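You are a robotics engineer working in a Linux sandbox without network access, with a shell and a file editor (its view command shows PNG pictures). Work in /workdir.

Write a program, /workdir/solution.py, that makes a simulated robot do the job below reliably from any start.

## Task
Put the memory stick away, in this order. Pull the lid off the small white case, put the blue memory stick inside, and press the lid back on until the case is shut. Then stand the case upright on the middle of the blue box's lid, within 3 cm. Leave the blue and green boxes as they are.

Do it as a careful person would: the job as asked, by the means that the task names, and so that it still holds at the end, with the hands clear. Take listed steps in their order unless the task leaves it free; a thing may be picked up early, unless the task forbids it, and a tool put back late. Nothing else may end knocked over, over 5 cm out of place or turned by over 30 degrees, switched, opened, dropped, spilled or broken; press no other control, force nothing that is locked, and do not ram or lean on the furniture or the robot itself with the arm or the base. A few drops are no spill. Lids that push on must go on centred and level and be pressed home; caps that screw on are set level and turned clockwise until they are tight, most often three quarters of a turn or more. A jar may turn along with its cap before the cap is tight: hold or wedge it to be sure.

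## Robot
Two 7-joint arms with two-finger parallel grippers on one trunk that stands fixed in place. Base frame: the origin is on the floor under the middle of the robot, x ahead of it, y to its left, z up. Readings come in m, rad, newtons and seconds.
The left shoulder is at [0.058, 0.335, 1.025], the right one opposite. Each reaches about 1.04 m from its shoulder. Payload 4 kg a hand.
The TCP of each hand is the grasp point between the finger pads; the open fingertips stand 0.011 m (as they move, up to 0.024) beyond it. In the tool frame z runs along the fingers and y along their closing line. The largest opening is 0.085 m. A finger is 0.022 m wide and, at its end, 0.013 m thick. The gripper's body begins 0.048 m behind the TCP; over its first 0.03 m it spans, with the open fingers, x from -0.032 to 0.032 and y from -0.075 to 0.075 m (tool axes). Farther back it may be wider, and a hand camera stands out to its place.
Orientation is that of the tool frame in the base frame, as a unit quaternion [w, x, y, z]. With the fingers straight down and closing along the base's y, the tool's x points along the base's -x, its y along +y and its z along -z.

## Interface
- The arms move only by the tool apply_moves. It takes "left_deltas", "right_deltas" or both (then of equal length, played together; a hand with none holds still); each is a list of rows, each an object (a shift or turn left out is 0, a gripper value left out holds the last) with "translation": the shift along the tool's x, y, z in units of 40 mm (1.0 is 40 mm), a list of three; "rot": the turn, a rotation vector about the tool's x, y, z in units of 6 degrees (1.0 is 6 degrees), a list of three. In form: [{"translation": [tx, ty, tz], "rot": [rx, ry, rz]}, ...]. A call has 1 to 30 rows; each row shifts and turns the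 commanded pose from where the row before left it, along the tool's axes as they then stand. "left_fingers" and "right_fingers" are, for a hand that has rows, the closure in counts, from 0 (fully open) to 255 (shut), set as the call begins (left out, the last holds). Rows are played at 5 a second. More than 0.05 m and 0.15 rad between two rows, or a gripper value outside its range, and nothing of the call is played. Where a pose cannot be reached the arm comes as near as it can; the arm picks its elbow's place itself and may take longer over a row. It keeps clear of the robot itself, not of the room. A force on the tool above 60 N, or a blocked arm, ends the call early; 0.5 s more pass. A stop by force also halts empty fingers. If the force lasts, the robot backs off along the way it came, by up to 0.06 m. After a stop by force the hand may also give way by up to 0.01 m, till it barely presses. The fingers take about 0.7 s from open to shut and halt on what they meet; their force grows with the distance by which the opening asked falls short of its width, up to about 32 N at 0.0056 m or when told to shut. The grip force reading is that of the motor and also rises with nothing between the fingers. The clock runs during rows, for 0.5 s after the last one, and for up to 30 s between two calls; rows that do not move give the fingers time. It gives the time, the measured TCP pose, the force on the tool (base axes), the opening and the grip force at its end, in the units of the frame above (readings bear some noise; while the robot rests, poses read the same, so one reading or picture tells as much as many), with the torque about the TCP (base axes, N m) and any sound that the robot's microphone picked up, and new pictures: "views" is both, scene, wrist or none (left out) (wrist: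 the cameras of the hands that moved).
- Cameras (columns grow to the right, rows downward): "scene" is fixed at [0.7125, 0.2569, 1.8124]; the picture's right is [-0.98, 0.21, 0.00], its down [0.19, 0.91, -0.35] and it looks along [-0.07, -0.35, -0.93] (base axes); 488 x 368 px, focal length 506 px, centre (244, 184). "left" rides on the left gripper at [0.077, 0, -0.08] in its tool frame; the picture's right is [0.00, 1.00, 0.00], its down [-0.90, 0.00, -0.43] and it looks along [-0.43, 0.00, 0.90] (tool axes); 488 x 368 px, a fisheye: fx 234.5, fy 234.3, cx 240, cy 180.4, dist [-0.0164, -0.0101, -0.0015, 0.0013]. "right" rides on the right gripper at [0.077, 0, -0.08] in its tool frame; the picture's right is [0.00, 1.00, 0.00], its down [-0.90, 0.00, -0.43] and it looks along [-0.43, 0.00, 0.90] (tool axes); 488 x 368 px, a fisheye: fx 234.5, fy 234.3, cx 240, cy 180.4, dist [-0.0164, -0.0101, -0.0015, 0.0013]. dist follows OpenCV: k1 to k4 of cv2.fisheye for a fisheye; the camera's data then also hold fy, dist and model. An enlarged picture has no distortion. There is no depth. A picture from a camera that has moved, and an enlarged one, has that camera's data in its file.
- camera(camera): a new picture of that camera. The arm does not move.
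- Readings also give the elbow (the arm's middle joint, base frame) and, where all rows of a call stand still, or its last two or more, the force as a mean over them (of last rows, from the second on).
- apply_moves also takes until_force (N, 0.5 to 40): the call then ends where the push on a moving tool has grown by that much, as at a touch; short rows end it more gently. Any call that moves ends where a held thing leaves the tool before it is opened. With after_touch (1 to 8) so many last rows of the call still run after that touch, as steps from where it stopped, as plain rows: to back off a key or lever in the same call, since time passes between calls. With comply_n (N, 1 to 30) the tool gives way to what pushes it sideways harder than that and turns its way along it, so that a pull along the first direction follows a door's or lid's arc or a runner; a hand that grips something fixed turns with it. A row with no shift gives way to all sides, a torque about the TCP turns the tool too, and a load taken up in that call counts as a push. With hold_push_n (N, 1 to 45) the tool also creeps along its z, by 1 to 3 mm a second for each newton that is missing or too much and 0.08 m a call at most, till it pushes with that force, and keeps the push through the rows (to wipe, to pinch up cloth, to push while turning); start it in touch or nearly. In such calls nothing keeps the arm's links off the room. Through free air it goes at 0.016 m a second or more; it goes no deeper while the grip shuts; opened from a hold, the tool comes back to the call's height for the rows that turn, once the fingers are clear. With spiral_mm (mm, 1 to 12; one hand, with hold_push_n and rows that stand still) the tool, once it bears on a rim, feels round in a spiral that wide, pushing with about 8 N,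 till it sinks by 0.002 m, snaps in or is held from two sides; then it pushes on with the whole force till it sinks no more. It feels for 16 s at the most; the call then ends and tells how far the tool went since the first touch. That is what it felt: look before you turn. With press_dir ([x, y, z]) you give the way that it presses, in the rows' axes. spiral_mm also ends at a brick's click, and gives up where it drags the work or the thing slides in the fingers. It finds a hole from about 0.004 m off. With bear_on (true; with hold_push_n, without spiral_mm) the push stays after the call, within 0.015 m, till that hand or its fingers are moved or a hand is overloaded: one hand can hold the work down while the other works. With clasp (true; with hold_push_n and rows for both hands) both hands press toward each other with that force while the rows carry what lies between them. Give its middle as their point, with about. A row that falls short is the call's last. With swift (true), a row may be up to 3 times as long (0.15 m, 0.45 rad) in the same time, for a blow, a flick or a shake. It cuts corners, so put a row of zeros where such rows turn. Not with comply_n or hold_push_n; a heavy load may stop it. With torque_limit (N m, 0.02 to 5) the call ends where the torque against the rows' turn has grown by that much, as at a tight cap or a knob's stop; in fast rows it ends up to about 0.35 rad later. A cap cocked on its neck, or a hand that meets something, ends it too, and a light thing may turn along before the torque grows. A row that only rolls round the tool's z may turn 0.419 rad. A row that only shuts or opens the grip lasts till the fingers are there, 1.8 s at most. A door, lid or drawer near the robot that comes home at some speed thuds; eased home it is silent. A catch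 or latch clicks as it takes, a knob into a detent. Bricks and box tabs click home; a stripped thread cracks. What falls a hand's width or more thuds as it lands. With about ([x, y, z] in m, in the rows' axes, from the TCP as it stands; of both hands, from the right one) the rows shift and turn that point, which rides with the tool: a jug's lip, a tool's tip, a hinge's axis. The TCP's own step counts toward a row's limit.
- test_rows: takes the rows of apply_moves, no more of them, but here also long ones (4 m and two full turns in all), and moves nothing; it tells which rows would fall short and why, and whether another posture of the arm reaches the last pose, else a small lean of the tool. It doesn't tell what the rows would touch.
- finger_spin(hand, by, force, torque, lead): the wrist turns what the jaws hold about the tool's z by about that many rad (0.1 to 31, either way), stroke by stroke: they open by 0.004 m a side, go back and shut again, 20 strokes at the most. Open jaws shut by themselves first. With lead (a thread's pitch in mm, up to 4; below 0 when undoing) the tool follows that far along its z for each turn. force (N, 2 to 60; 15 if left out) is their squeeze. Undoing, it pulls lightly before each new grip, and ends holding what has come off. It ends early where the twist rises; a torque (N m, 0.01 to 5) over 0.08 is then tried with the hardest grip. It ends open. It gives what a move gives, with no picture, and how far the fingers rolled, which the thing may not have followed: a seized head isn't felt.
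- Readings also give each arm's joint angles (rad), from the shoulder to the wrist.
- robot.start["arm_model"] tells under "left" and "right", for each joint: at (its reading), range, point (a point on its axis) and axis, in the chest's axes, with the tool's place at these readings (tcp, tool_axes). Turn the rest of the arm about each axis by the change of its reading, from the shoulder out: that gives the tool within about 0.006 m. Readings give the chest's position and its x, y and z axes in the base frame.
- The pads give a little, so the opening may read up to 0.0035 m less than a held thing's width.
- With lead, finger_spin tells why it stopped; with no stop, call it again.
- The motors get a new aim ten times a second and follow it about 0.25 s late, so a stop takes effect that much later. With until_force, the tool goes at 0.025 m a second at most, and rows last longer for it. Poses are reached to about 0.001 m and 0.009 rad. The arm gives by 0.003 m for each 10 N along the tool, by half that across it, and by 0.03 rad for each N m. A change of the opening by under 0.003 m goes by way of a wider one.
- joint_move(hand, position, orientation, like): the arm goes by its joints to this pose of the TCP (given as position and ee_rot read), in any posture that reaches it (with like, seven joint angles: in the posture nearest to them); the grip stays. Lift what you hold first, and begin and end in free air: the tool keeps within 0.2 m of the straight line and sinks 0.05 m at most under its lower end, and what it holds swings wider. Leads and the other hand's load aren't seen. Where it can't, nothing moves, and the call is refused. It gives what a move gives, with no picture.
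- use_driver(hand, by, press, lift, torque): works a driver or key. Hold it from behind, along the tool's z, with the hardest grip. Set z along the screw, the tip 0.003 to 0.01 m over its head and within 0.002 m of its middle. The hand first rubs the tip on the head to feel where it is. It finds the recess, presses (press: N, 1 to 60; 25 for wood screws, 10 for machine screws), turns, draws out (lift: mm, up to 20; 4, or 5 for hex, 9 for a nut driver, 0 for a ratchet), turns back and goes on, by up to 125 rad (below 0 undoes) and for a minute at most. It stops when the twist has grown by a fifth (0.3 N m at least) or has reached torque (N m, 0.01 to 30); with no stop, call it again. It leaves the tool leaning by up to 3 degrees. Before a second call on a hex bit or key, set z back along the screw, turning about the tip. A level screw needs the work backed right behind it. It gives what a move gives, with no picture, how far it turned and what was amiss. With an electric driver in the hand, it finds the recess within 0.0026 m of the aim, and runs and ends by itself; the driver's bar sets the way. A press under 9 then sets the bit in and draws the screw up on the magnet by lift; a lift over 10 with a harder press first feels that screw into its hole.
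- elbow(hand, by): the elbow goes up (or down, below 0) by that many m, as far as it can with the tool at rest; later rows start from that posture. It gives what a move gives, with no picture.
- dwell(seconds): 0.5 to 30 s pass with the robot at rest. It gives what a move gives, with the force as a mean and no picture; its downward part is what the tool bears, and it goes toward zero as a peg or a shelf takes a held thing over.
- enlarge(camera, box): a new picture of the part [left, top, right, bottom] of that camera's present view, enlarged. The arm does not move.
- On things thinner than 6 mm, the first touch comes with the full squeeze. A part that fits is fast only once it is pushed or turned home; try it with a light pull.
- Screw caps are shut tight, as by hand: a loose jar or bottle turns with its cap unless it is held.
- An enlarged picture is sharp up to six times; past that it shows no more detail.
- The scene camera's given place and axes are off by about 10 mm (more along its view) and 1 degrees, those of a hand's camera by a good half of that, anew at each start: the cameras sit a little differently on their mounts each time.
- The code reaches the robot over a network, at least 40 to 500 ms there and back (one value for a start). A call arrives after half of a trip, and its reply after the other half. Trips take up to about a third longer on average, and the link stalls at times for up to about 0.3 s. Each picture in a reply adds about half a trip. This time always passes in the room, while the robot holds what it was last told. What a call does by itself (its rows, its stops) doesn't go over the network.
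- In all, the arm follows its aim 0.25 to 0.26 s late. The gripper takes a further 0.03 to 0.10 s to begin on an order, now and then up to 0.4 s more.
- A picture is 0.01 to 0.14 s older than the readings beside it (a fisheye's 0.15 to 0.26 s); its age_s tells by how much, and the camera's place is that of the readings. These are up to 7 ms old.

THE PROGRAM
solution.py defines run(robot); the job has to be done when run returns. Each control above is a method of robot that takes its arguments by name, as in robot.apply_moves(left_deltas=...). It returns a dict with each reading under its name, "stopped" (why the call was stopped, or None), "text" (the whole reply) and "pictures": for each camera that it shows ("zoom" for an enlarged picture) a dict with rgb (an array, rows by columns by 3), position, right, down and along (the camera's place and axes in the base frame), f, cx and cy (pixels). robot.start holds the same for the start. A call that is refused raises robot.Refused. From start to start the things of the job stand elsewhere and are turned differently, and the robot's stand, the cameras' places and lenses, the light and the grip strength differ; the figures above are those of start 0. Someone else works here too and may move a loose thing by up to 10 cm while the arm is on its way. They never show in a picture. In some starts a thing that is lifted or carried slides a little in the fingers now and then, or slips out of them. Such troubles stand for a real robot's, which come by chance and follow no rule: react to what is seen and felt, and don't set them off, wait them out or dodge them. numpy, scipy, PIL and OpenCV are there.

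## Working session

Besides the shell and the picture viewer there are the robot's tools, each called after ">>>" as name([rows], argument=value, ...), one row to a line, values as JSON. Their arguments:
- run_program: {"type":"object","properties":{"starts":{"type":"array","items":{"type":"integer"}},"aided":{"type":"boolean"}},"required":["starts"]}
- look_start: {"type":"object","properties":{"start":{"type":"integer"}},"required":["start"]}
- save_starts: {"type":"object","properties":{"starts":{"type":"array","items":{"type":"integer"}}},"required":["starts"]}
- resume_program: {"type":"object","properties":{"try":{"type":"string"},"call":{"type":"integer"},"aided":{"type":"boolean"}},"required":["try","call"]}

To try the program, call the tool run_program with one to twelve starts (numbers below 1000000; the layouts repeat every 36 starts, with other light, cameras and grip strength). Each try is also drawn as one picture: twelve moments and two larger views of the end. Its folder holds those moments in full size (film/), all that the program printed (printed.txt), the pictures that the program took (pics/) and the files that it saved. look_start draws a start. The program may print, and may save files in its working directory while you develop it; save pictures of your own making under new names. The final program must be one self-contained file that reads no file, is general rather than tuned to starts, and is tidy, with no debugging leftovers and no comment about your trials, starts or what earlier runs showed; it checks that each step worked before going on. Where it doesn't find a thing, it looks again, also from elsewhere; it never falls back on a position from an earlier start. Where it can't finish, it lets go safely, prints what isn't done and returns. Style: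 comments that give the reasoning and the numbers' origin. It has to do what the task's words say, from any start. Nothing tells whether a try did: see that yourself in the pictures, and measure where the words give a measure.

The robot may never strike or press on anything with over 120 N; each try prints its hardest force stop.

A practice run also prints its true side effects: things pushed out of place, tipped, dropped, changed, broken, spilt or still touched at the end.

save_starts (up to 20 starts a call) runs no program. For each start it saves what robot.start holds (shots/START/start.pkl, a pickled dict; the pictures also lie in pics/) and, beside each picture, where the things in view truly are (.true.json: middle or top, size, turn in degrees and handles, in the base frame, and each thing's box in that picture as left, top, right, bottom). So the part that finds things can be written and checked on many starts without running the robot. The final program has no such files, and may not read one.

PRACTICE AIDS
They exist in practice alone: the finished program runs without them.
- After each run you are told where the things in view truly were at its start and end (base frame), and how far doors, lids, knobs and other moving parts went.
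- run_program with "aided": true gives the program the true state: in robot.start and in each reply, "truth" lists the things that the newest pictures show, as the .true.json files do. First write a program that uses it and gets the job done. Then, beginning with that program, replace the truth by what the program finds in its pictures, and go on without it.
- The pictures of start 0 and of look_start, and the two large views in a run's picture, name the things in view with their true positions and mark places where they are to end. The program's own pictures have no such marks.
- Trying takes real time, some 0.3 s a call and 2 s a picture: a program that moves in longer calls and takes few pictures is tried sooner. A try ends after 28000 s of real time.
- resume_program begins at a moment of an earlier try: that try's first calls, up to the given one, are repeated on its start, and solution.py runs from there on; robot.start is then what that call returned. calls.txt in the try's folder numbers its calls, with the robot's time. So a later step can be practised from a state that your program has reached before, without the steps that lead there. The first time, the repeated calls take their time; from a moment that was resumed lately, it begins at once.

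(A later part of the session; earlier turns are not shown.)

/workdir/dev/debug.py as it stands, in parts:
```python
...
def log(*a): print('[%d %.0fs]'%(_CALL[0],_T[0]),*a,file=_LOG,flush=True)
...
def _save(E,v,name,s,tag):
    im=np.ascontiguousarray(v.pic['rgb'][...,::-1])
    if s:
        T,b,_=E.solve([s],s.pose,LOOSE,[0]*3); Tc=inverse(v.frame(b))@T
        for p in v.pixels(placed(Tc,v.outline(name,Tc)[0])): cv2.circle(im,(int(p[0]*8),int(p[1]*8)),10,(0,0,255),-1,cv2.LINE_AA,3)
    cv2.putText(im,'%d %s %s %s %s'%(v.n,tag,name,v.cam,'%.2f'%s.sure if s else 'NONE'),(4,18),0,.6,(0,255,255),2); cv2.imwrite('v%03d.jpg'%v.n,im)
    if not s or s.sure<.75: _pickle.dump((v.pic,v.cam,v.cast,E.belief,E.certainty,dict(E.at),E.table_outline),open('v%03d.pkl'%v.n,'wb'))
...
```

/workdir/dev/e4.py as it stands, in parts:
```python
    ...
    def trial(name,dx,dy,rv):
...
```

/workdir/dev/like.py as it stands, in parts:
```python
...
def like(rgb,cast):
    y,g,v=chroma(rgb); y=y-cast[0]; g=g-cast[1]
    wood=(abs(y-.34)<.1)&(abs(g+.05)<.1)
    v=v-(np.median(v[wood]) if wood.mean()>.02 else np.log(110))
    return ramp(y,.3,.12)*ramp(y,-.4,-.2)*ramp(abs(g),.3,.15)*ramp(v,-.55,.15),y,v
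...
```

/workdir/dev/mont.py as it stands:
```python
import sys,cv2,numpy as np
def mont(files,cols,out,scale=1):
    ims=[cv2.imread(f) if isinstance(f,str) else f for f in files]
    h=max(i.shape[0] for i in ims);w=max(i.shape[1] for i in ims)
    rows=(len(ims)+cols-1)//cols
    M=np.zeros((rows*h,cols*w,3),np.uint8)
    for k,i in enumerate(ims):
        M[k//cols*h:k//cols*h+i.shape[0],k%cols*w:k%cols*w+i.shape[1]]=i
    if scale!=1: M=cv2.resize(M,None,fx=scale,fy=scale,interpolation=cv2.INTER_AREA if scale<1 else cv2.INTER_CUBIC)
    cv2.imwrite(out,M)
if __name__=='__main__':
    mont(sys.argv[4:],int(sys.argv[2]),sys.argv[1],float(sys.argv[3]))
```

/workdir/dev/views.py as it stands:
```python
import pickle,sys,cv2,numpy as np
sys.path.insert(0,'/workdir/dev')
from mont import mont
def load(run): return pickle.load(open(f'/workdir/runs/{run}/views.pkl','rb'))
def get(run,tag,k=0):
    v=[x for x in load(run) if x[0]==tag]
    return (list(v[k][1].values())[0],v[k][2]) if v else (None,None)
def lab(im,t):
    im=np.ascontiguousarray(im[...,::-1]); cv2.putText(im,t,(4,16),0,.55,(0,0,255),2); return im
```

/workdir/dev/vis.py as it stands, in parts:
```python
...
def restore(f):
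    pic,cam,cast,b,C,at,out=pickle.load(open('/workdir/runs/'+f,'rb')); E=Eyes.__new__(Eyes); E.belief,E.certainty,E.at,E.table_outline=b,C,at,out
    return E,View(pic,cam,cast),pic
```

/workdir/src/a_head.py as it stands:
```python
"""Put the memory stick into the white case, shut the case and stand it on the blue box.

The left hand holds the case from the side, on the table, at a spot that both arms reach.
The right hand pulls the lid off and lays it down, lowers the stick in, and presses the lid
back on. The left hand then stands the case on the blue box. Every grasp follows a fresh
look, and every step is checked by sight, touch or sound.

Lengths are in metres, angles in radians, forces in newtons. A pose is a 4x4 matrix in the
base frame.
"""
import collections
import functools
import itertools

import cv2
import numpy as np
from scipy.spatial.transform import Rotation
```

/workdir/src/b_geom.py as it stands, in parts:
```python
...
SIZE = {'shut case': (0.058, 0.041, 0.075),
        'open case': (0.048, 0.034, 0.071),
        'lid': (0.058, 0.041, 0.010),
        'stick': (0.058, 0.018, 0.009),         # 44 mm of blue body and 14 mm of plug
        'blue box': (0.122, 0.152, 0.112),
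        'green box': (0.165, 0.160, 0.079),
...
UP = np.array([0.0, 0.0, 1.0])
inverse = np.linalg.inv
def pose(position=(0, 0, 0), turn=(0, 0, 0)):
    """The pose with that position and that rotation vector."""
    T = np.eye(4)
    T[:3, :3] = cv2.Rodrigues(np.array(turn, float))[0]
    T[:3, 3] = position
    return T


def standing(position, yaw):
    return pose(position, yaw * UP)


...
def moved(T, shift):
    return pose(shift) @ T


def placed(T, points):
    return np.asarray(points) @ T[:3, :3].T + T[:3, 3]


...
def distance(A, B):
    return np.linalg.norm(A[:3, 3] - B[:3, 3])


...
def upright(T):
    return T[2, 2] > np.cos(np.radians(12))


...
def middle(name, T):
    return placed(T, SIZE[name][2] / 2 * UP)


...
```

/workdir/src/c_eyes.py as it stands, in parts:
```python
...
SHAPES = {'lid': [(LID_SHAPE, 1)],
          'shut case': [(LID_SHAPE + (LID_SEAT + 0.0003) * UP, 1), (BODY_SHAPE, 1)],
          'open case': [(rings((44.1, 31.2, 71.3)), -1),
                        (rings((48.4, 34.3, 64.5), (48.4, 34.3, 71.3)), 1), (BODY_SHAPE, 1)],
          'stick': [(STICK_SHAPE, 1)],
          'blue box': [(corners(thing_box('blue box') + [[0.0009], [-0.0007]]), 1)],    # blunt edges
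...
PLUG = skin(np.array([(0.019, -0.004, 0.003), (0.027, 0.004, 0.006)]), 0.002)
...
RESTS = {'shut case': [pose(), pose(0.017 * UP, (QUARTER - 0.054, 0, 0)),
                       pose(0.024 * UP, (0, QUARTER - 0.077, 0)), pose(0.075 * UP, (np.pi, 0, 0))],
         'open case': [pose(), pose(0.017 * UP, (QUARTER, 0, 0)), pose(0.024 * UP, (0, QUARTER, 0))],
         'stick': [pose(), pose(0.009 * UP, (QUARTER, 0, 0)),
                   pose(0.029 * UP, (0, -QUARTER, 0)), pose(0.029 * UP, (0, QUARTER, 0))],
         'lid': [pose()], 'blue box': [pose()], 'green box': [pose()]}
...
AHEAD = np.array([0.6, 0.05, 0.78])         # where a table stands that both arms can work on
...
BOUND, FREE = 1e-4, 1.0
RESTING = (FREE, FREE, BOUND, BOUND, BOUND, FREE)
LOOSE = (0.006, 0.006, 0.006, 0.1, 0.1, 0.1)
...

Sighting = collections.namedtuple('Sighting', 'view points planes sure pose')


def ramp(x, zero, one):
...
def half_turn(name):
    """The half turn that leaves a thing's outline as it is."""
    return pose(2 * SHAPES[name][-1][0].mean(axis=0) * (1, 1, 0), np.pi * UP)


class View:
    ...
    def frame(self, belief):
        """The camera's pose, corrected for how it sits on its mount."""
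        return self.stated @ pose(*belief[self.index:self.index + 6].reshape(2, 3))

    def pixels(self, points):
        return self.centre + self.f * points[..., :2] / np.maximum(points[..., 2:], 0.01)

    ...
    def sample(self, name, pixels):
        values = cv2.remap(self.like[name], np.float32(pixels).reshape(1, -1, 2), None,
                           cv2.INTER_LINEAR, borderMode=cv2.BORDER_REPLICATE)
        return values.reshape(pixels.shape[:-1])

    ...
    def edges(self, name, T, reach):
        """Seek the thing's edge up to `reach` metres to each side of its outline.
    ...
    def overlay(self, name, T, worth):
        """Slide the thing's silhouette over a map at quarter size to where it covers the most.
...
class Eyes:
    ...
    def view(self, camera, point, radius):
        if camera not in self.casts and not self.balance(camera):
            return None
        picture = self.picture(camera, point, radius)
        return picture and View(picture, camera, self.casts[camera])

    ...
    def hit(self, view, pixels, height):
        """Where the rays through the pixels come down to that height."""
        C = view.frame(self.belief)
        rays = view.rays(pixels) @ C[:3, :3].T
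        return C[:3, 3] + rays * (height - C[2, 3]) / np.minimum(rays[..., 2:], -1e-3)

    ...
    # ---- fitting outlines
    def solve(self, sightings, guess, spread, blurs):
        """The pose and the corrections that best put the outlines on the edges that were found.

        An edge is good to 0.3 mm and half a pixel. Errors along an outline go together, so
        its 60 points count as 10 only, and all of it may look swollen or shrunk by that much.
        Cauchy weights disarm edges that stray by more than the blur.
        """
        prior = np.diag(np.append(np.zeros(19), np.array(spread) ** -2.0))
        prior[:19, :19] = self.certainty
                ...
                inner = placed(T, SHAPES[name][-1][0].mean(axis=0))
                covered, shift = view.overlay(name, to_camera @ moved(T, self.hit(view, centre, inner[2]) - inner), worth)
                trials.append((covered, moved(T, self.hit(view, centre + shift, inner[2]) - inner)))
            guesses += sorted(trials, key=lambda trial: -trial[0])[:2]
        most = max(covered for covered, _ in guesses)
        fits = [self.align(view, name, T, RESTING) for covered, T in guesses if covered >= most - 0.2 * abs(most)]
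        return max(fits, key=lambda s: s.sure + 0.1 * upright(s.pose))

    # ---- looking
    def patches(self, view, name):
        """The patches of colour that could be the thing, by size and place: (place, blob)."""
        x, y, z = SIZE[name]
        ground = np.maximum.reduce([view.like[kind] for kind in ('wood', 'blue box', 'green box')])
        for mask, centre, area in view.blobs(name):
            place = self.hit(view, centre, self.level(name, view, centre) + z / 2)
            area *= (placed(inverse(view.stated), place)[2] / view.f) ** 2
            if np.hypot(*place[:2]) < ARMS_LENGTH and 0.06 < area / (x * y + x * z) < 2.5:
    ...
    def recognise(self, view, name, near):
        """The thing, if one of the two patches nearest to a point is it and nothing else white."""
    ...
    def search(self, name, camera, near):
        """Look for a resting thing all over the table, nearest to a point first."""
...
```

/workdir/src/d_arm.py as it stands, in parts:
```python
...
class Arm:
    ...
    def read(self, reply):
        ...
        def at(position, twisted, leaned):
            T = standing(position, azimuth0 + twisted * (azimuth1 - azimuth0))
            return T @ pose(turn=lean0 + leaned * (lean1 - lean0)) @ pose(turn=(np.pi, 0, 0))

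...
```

```bash
cd /workdir/runs; ls 013_start5/*.jpg | tr '\n' ' '; python ../dev/mont.py ../dev/m1.png 4 0.8 013_start0/v022.jpg 013_start0/v009.jpg 013_start4/v010.jpg 013_start4/v020.jpg 013_start4/v024.jpg 013_start5/v019.jpg 013_start5/v022.jpg 013_start4/v009.jpg; cut -c1-200 013_start4/log.txt | head -12
```

```text
013_start5/v002.jpg 013_start5/v003.jpg 013_start5/v004.jpg 013_start5/v008.jpg 013_start5/v009.jpg 013_start5/v010.jpg 013_start5/v012.jpg 013_start5/v013.jpg 013_start5/v014.jpg 013_start5/v016.jpg 013_start5/v017.jpg 013_start5/v018.jpg 013_start5/v019.jpg 013_start5/v022.jpg 013_start5/v023.jpg 013_start5/v024.jpg 013_start5/v026.jpg 013_start5/v027.jpg 013_start5/v030.jpg [3 0s]    search blue box scene v2 sure 1.00 [ 0.827 -0.015] z0.866 yaw 113 tilt 0 ERR [ 3.  -0.9  1.6] 0.3 (true tilt 0)
[5 0s]    check blue box left v3 sure 0.98 [ 0.826 -0.018] z0.853 yaw 113 tilt 0 ERR [  1.6  -4.1 -11.2] 0.1 (true tilt 0)
[7 0s]    check blue box right v4 sure 0.98 [ 0.831 -0.023] z0.855 yaw 112 tilt 0 ERR [ 6.9 -9.2 -9.4] -0.6 (true tilt 0)
[7 0s]  MERGE blue box 3 [ 0.828 -0.02 ] z0.855 yaw 113 tilt 0 ERR [ 3.5 -6.  -8.9] -0.2 (true tilt 0) table 0.7695 [-1  1 10 -6  2  5  0  1 -2 -4  0  1  1 -1 -2  2  3 -4]
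[12 0s]    search shut case scene v9 sure 0.85 [0.677 0.113] z0.770 yaw 107 tilt 0 ERR [  1.6  -8.  -14.7] 0.3 (true tilt 0)
[13 0s]    check shut case left v10 NONE
[14 0s]    check shut case right v11 NONE
[14 0s]  MERGE shut case 1 [0.677 0.113] z0.770 yaw 107 tilt 0 ERR [  1.5  -8.  -14.5] 0.3 (true tilt 0) table 0.7698 [ 1  2 11 -4  0  6 -1  1 -2 -5  0  2  0 -1 -2  2  3 -4]
[16 0s]    search stick scene v13 sure 1.00 [ 0.449 -0.074] z0.770 yaw -102 tilt 0 ERR [ -4.1 -25.4 -14.7] 179.9 (true tilt 0)
[17 0s]    check stick left v14 sure 0.93 [ 0.453 -0.064] z0.770 yaw 77 tilt 0 ERR [  0.4 -14.8 -14.4] -0.5 (true tilt 0)
[18 0s]    check stick right v15 sure 0.97 [ 0.455 -0.056] z0.770 yaw 78 tilt 0 ERR [  2.3  -6.8 -14. ] -0.2 (true tilt 0)
[18 0s]  MERGE stick 3 [ 0.454 -0.059] z0.770 yaw 78 tilt 0 ERR [  1.  -10.1 -14. ] -0.2 (true tilt 0) 
```

View /workdir/dev/m1.png

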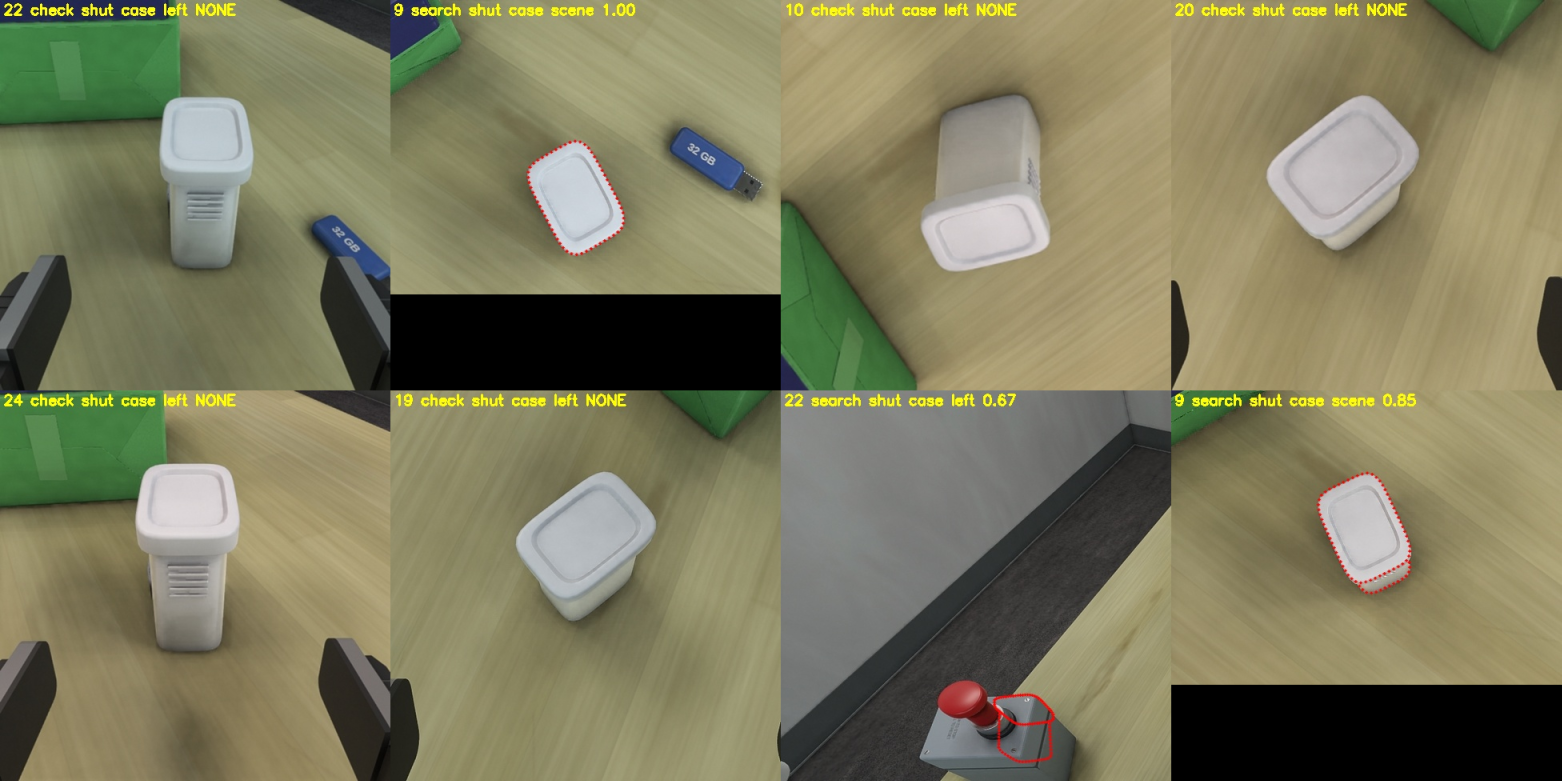

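```bash
cd /workdir; python - <<'E'
s=open('src/c_eyes.py').read()
def rep(a,b):
    global s
    assert s.count(a)==1,a
    s=s.replace(a,b)
a=s.index("    def solve(self"); b=s.index("    # ---- looking")
s=s[:a]+'''    def solve(self, sightings, guess, spread, blurs, doubt=1.0):
        """The pose and the corrections that best put the outlines on the edges that were found.

        An edge is good to 0.3 mm and half a pixel. Errors along an outline go together, so
        its 60 points count as 10 only, and all of it may look swollen or shrunk by that much.
        Cauchy weights disarm edges that stray by more than the blur. With little `doubt` the
        cameras and the outline's size are taken as they are.
        """
        prior = np.diag(np.append(np.zeros(19), np.array(spread) ** -2.0))
        prior[:19, :19] = self.certainty / doubt
        rests = spread == RESTING           # then the thing rises and sinks with the table
        x, T = np.zeros(25), guess
        for blur in blurs:
            certainty, slope = prior.copy(), prior @ x
            for view, points, planes, *_ in sightings:
                C = view.frame(self.belief + x[:19])
                seen = placed(inverse(C) @ T, points)
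                error = (seen * planes).sum(axis=1)
                normals = planes @ C[:3, :3].T
                J = np.zeros((len(points), 25))
                J[:, view.index:view.index + 6] = -np.hstack([planes, np.cross(seen, planes)])
                J[:, 18] = rests * normals[:, 2]
                J[:, 19:] = np.hstack([normals, np.cross(points @ T[:3, :3].T, normals)])
                noise = 0.0003 + 0.5 * distance(C, T) / view.f
                weight = 10 / 60 / noise ** 2 / (1 + (error / (noise + blur)) ** 2)
                W = np.diag(weight) - np.outer(weight, weight) / (weight.sum() + noise ** -2 / doubt)
                certainty += J.T @ W @ J
                slope += J.T @ W @ error
            x -= np.linalg.solve(certainty, slope)
            T = moved(guess, x[19:22] + rests * x[18] * UP)
            T[:3, :3] = pose(turn=x[22:])[:3, :3] @ T[:3, :3]
        return T, self.belief + x[:19], certainty

    def align(self, view, name, guess, spread):
        """Draw the thing's outline onto its edges, from 6 mm off down to 1.5 mm."""
        C, T, rests = view.frame(self.belief), guess, spread == RESTING
        if rests:                           # the table's height and the cameras may still be off
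            spread = (FREE, FREE, 0.01, BOUND, BOUND, FREE)
        scale = max(1, SIZE[name][0] / 0.07)        # the boxes are less true to their shape
        for reach in scale * np.array([0.006, 0.005, 0.003, 0.002, 0.0015]):
            found = (view,) + view.edges(name, inverse(C) @ T, reach)
            T = self.solve([found], guess, spread, [reach / 3 - 0.0005] * 3, doubt=1e-4)[0]
        if name == 'stick' and rests and abs(T[2, 0]) < 0.5:
            # The blue body looks the same from both ends; the plug is where the wood is hidden.
            T = max((T, T @ half_turn(name)),
                    key=lambda S: view.sample('metal', view.pixels(placed(inverse(C) @ S, PLUG))).mean())
        points, planes, sure = view.edges(name, inverse(C) @ T, reach)
        if rests:
            ray, rise = middle(name, T) - C[:3, 3], guess[2, 3] - T[2, 3]
            T = moved(T, ray * rise / min(ray[2], -0.02))
            sure *= abs(rise) < 0.02 + 0.02 * np.linalg.norm(ray)
        return Sighting(view, points, planes, sure, T)

    def fit(self, view, name, blob):
        """Try each way of resting and each turn on a patch of colour; refine the best of them."""
        mask, centre = blob
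        worth = np.where(mask, 1, np.maximum(view.like['cover'], view.like[name] > 0.33) - 1)
        worth = cv2.resize(np.float32(worth), None, fx=0.25, fy=0.25, interpolation=cv2.INTER_AREA)
        to_camera, level = inverse(view.frame(self.belief)), self.level(name, view, centre)
        guesses = []
        for rest in RESTS[name]:
            trials = []
            for yaw in np.radians(np.arange(0, 180 if upright(rest) else 360, 12)):
                T = standing(level * UP, yaw) @ rest
                inner = placed(T, SHAPES[name][-1][0].mean(axis=0))
                covered, shift = view.overlay(name, to_camera @ moved(T, self.hit(view, centre, inner[2]) - inner), worth)
                trials.append((covered, moved(T, self.hit(view, centre + shift, inner[2]) - inner)))
            guesses += sorted(trials, key=lambda trial: -trial[0])[:2]
        # A guess has to account for half of the patch, and nearly for as much as the best does.
        needed = max(0.5 * mask.sum() / 16, 0.8 * max(covered for covered, _ in guesses))
        fits = [self.align(view, name, T, RESTING) for covered, T in guesses if covered >= needed]
        return max(fits, key=lambda s: s.sure + 0.1 * upright(s.pose), default=UNSEEN)

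'''+s[b:]
rep("""'view points planes sure pose')
""","""'view points planes sure pose')
UNSEEN = Sighting(None, None, None, 0.0, None)
""")
open('src/c_eyes.py','w').write(s)
s=open('dev/debug.py').read()
s=s.replace("T,b,_=E.solve([s],s.pose,LOOSE,[0]*3)","T,b,_=E.solve([s],s.pose,(.03,.03,.03,.1,.1,.1),[.003,.001,0,0],1e-4)")
open('dev/debug.py','w').write(s)
E
cat > dev/t5.py <<'E'
from vis import *
import re
for d in sorted(glob.glob('/workdir/runs/%s*'%sys.argv[1])):
    for l in open(d+'/log.txt'):
        m=re.search(r'(check|search) (.*) (left|right|scene) v(\d+) (NONE|sure 0.[67])',l)
        if m:
            try: E,v,pic=restore(d.split('/')[-1]+'/v%03d.pkl'%int(m[4]))
            except FileNotFoundError: continue
            name=m[2]; s=E.recognise(v,name,E.at.get(name,pose(AHEAD))[:3,3])
            print(d[-8:],m[0],'->',(round(s.sure,2),np.round(s.pose[:3,3],3)) if s else None)
E
cd dev; python t5.py 013
```

```text
3_start0 check shut case right v11 NONE -> None
3_start0 check green box left v18 NONE -> None
3_start0 check shut case left v22 NONE -> (np.float64(0.69), array([0.714, 0.141, 0.774]))
3_start0 search shut case left v24 NONE -> None
3_start1 check shut case right v11 NONE -> None
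3_start1 check green box left v18 NONE -> None
_start12 check blue box left v3 NONE -> None
_start12 check shut case right v10 NONE -> None
_start12 search green box scene v16 NONE -> None
_start12 search green box left v19 NONE -> None
_start17 check blue box left v3 sure 0.6 -> (np.float64(0.69), array([ 0.872, -0.047,  0.859]))
_start17 check shut case right v10 NONE -> None
_start17 search green box scene v15 NONE -> None
_start17 search green box left v17 NONE -> None
_start19 check blue box left v3 NONE -> None
_start19 check shut case right v10 NONE -> None
_start19 check green box left v17 NONE -> None
3_start4 check shut case left v10 NONE -> (np.float64(0.85), array([0.68 , 0.115, 0.77 ]))
3_start4 check shut case right v11 NONE -> None
3_start4 search green box scene v17 sure 0.7 -> (np.float64(0.75), array([ 0.833, -0.042,  0.77 ]))
3_start4 check shut case left v20 NONE -> (np.float64(0.76), array([0.684, 0.122, 0.77 ]))
3_start4 search shut case left v22 NONE -> (np.float64(0.76), array([0.684, 0.122, 0.77 ]))
3_start4 check shut case left v24 NONE -> None
3_start4 search shut case left v26 NONE -> None
3_start5 check shut case right v10 NONE -> None
3_start5 check shut case left v19 NONE -> (np.float64(0.79), array([0.709, 0.154, 0.788]))
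3_start5 search shut case left v22 sure 0.6 -> (np.float64(0.68), array([0.919, 0.363, 0.805]))
3_start5 check shut case scene v23 NONE -> None
3_start5 check shut case left v24 NONE -> None
3_start5 search shut case left v26 NONE -> None
3_start5 check shut case scene v27 NONE -> None
3_start7 check green box left v17 sure 0.6 -> (np.float64(0.69), array([ 0.832, -0.037,  0.779]))
```

```bash
cd /workdir && ls && wc -l src/* dev/*.py && cat src/a_head.py src/b_geom.py
```

```text
dev
pics
runs
shots
solution.py
src
start0
   18 src/a_head.py
  148 src/b_geom.py
  449 src/c_eyes.py
  125 src/d_arm.py
   17 dev/col.py
   56 dev/debug.py
   21 dev/e1.py
   38 dev/e2.py
   36 dev/e3.py
   33 dev/e4.py
   14 dev/e5.py
   16 dev/e6.py
   29 dev/hm.py
  163 dev/job1.py
   68 dev/lib0.py
   19 dev/like.py
   24 dev/map.py
   12 dev/mont.py
   72 dev/shape.py
   14 dev/t1.py
   13 dev/t2.py
   13 dev/t3.py
   28 dev/t4.py
   10 dev/t5.py
    4 dev/t_geom.py
    9 dev/tab.py
   48 dev/truth_eyes.py
    7 dev/util.py
   11 dev/v1.py
    9 dev/views.py
   21 dev/vis.py
 1545 total
"""Put the memory stick into the white case, shut the case and stand it on the blue box.

The left hand holds the case from the side, on the table, at a spot that both arms reach.
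The right hand pulls the lid off and lays it down, lowers the stick in, and presses the lid
back on. The left hand then stands the case on the blue box. Every grasp follows a fresh
look, and every step is checked by sight, touch or sound.

Lengths are in metres, angles in radians, forces in newtons. A pose is a 4x4 matrix in the
base frame.
"""
import collections
import functools
import itertools

import cv2
import numpy as np
from scipy.spatial.transform import Rotation


# ---------------------------------------------------------------------------- the things
# A thing's frame has its origin in the middle of its underside, x along its length (for the
# stick: toward the plug) and z up. Sizes are those of the things themselves.
SIZE = {'shut case': (0.058, 0.041, 0.075),
        'open case': (0.048, 0.034, 0.071),
        'lid': (0.058, 0.041, 0.010),
        'stick': (0.058, 0.018, 0.009),         # 44 mm of blue body and 14 mm of plug
        'blue box': (0.122, 0.152, 0.112),
        'green box': (0.165, 0.160, 0.079),
        'button': (0.200, 0.200, 0.110)}        # room for the stop button's box at any turn
LID_SEAT = SIZE['shut case'][2] - SIZE['lid'][2]


class Setback(Exception):
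    """A step did not work; the job looks at everything anew and goes on from there."""


# ---------------------------------------------------------------------------- poses
UP = np.array([0.0, 0.0, 1.0])
inverse = np.linalg.inv


def pose(position=(0, 0, 0), turn=(0, 0, 0)):
    """The pose with that position and that rotation vector."""
    T = np.eye(4)
    T[:3, :3] = cv2.Rodrigues(np.array(turn, float))[0]
    T[:3, 3] = position
    return T


def standing(position, yaw):
    return pose(position, yaw * UP)


def pointing(position, azimuth, pitch=np.pi / 2):
    """A tool pose with the fingers `pitch` below level and the camera toward `azimuth`."""
    return standing(position, azimuth) @ pose(turn=(0, np.pi / 2 - pitch, 0)).T @ pose(turn=(np.pi, 0, 0))


def moved(T, shift):
    return pose(shift) @ T


def placed(T, points):
    return np.asarray(points) @ T[:3, :3].T + T[:3, 3]


def turn_of(T):
    return Rotation.from_matrix(T[:3, :3]).as_rotvec()


def bearing(vector):
    return np.arctan2(vector[1], vector[0])


def wrapped(angle):
    return (angle + np.pi) % (2 * np.pi) - np.pi


def distance(A, B):
    return np.linalg.norm(A[:3, 3] - B[:3, 3])


def angle(A, B):
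    return np.linalg.norm(turn_of(inverse(A) @ B))


def upright(T):
    return T[2, 2] > np.cos(np.radians(12))


def between(A, B, step, turn):
    """Poses from A (left out) to B, at most `step` and `turn` apart."""
    rotation = turn_of(inverse(A) @ B)
    count = max(1, int(np.ceil(max(distance(A, B) / step, np.linalg.norm(rotation) / turn))))
    return [moved(A @ pose(turn=rotation * s), (B[:3, 3] - A[:3, 3]) * s)
            for s in np.arange(1, count + 1) / count]


def divided(start, path, step, turn):
    return [T for A, B in zip([start] + path, path) for T in between(A, B, step, turn)]


# ---------------------------------------------------------------------------- clearance
def fingertip(opening):
    """How far the tips stand beyond the TCP: on their 57 mm links, 11 mm open to 24 mm shut."""
    return 0.024 - 0.057 + np.sqrt(0.057 ** 2 - (opening / 2 - 0.005) ** 2)


def hand_boxes(opening):
    """The hand as boxes (low corner, high corner) in the tool frame; the two pads come first.

    Pads and palm follow the data sheet; the rest is measured on the hand.
    """
    tip, half = fingertip(opening), opening / 2
    pads = [((-0.011, half, tip - 0.040), (0.011, half + 0.013, tip)),
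            ((-0.011, -half - 0.013, tip - 0.040), (0.011, -half, tip))]
    return np.array(pads + [
        ((-0.014, -half - 0.033, tip - 0.066), (0.014, -half, tip - 0.040)),    # knuckles
        ((-0.014, half, tip - 0.066), (0.014, half + 0.033, tip - 0.040)),
        ((-0.020, -half - 0.012, -0.070), (0.020, half + 0.012, tip - 0.052)),  # inner links
        ((-0.014, -0.075, -0.095), (0.014, 0.075, -0.040)),                     # outer links
        ((-0.032, -0.040, -0.090), (0.032, 0.040, -0.048)),                     # palm
        ((-0.053, -0.053, -0.180), (0.053, 0.053, -0.080)),                     # housing
        ((-0.048, -0.048, -0.350), (0.048, 0.048, -0.180)),                     # wrist
        ((0.030, -0.016, -0.110), (0.092, 0.016, -0.072)),                      # camera
        ((0.040, -0.046, -0.175), (0.070, 0.046, -0.140))])                     # sensor bar


def thing_box(name):
    x, y, z = SIZE[name]
    return np.array([(-x / 2, -y / 2, 0), (x / 2, y / 2, z)])


def middle(name, T):
    return placed(T, SIZE[name][2] / 2 * UP)


def top(name, T):
    return placed(T, SIZE[name][2] * UP)


def skin(box, spacing=0.014):
    """Points all over a box's faces."""
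    axes = [np.linspace(a, b, int(np.ceil((b - a) / spacing)) + 1) for a, b in zip(*box)]
    grid = np.stack(np.meshgrid(*axes), -1).reshape(-1, 3)
    return grid[((grid == box[0]) | (grid == box[1])).any(axis=1)]


@functools.lru_cache(maxsize=None)
def hand_skin(opening_mm):
    """Points on the hand, and how many of the first belong to the pads."""
    parts = [skin(box) for box in hand_boxes(opening_mm / 1000)]
    return np.vstack(parts), len(parts[0]) + len(parts[1])


def gap(points, obstacles):
    """The least distance from the points to any (pose, box); below 0 inside one."""
    least = 1.0
    for T, (low, high) in obstacles:
        outside = np.abs((points - T[:3, 3]) @ T[:3, :3] - (low + high) / 2) - (high - low) / 2
        near = outside[outside.max(axis=1) < least]
        if len(near):
            lengths = np.linalg.norm(np.maximum(near, 0), axis=1) + np.minimum(near.max(axis=1), 0)
            least = min(least, lengths.min())
    return least
```

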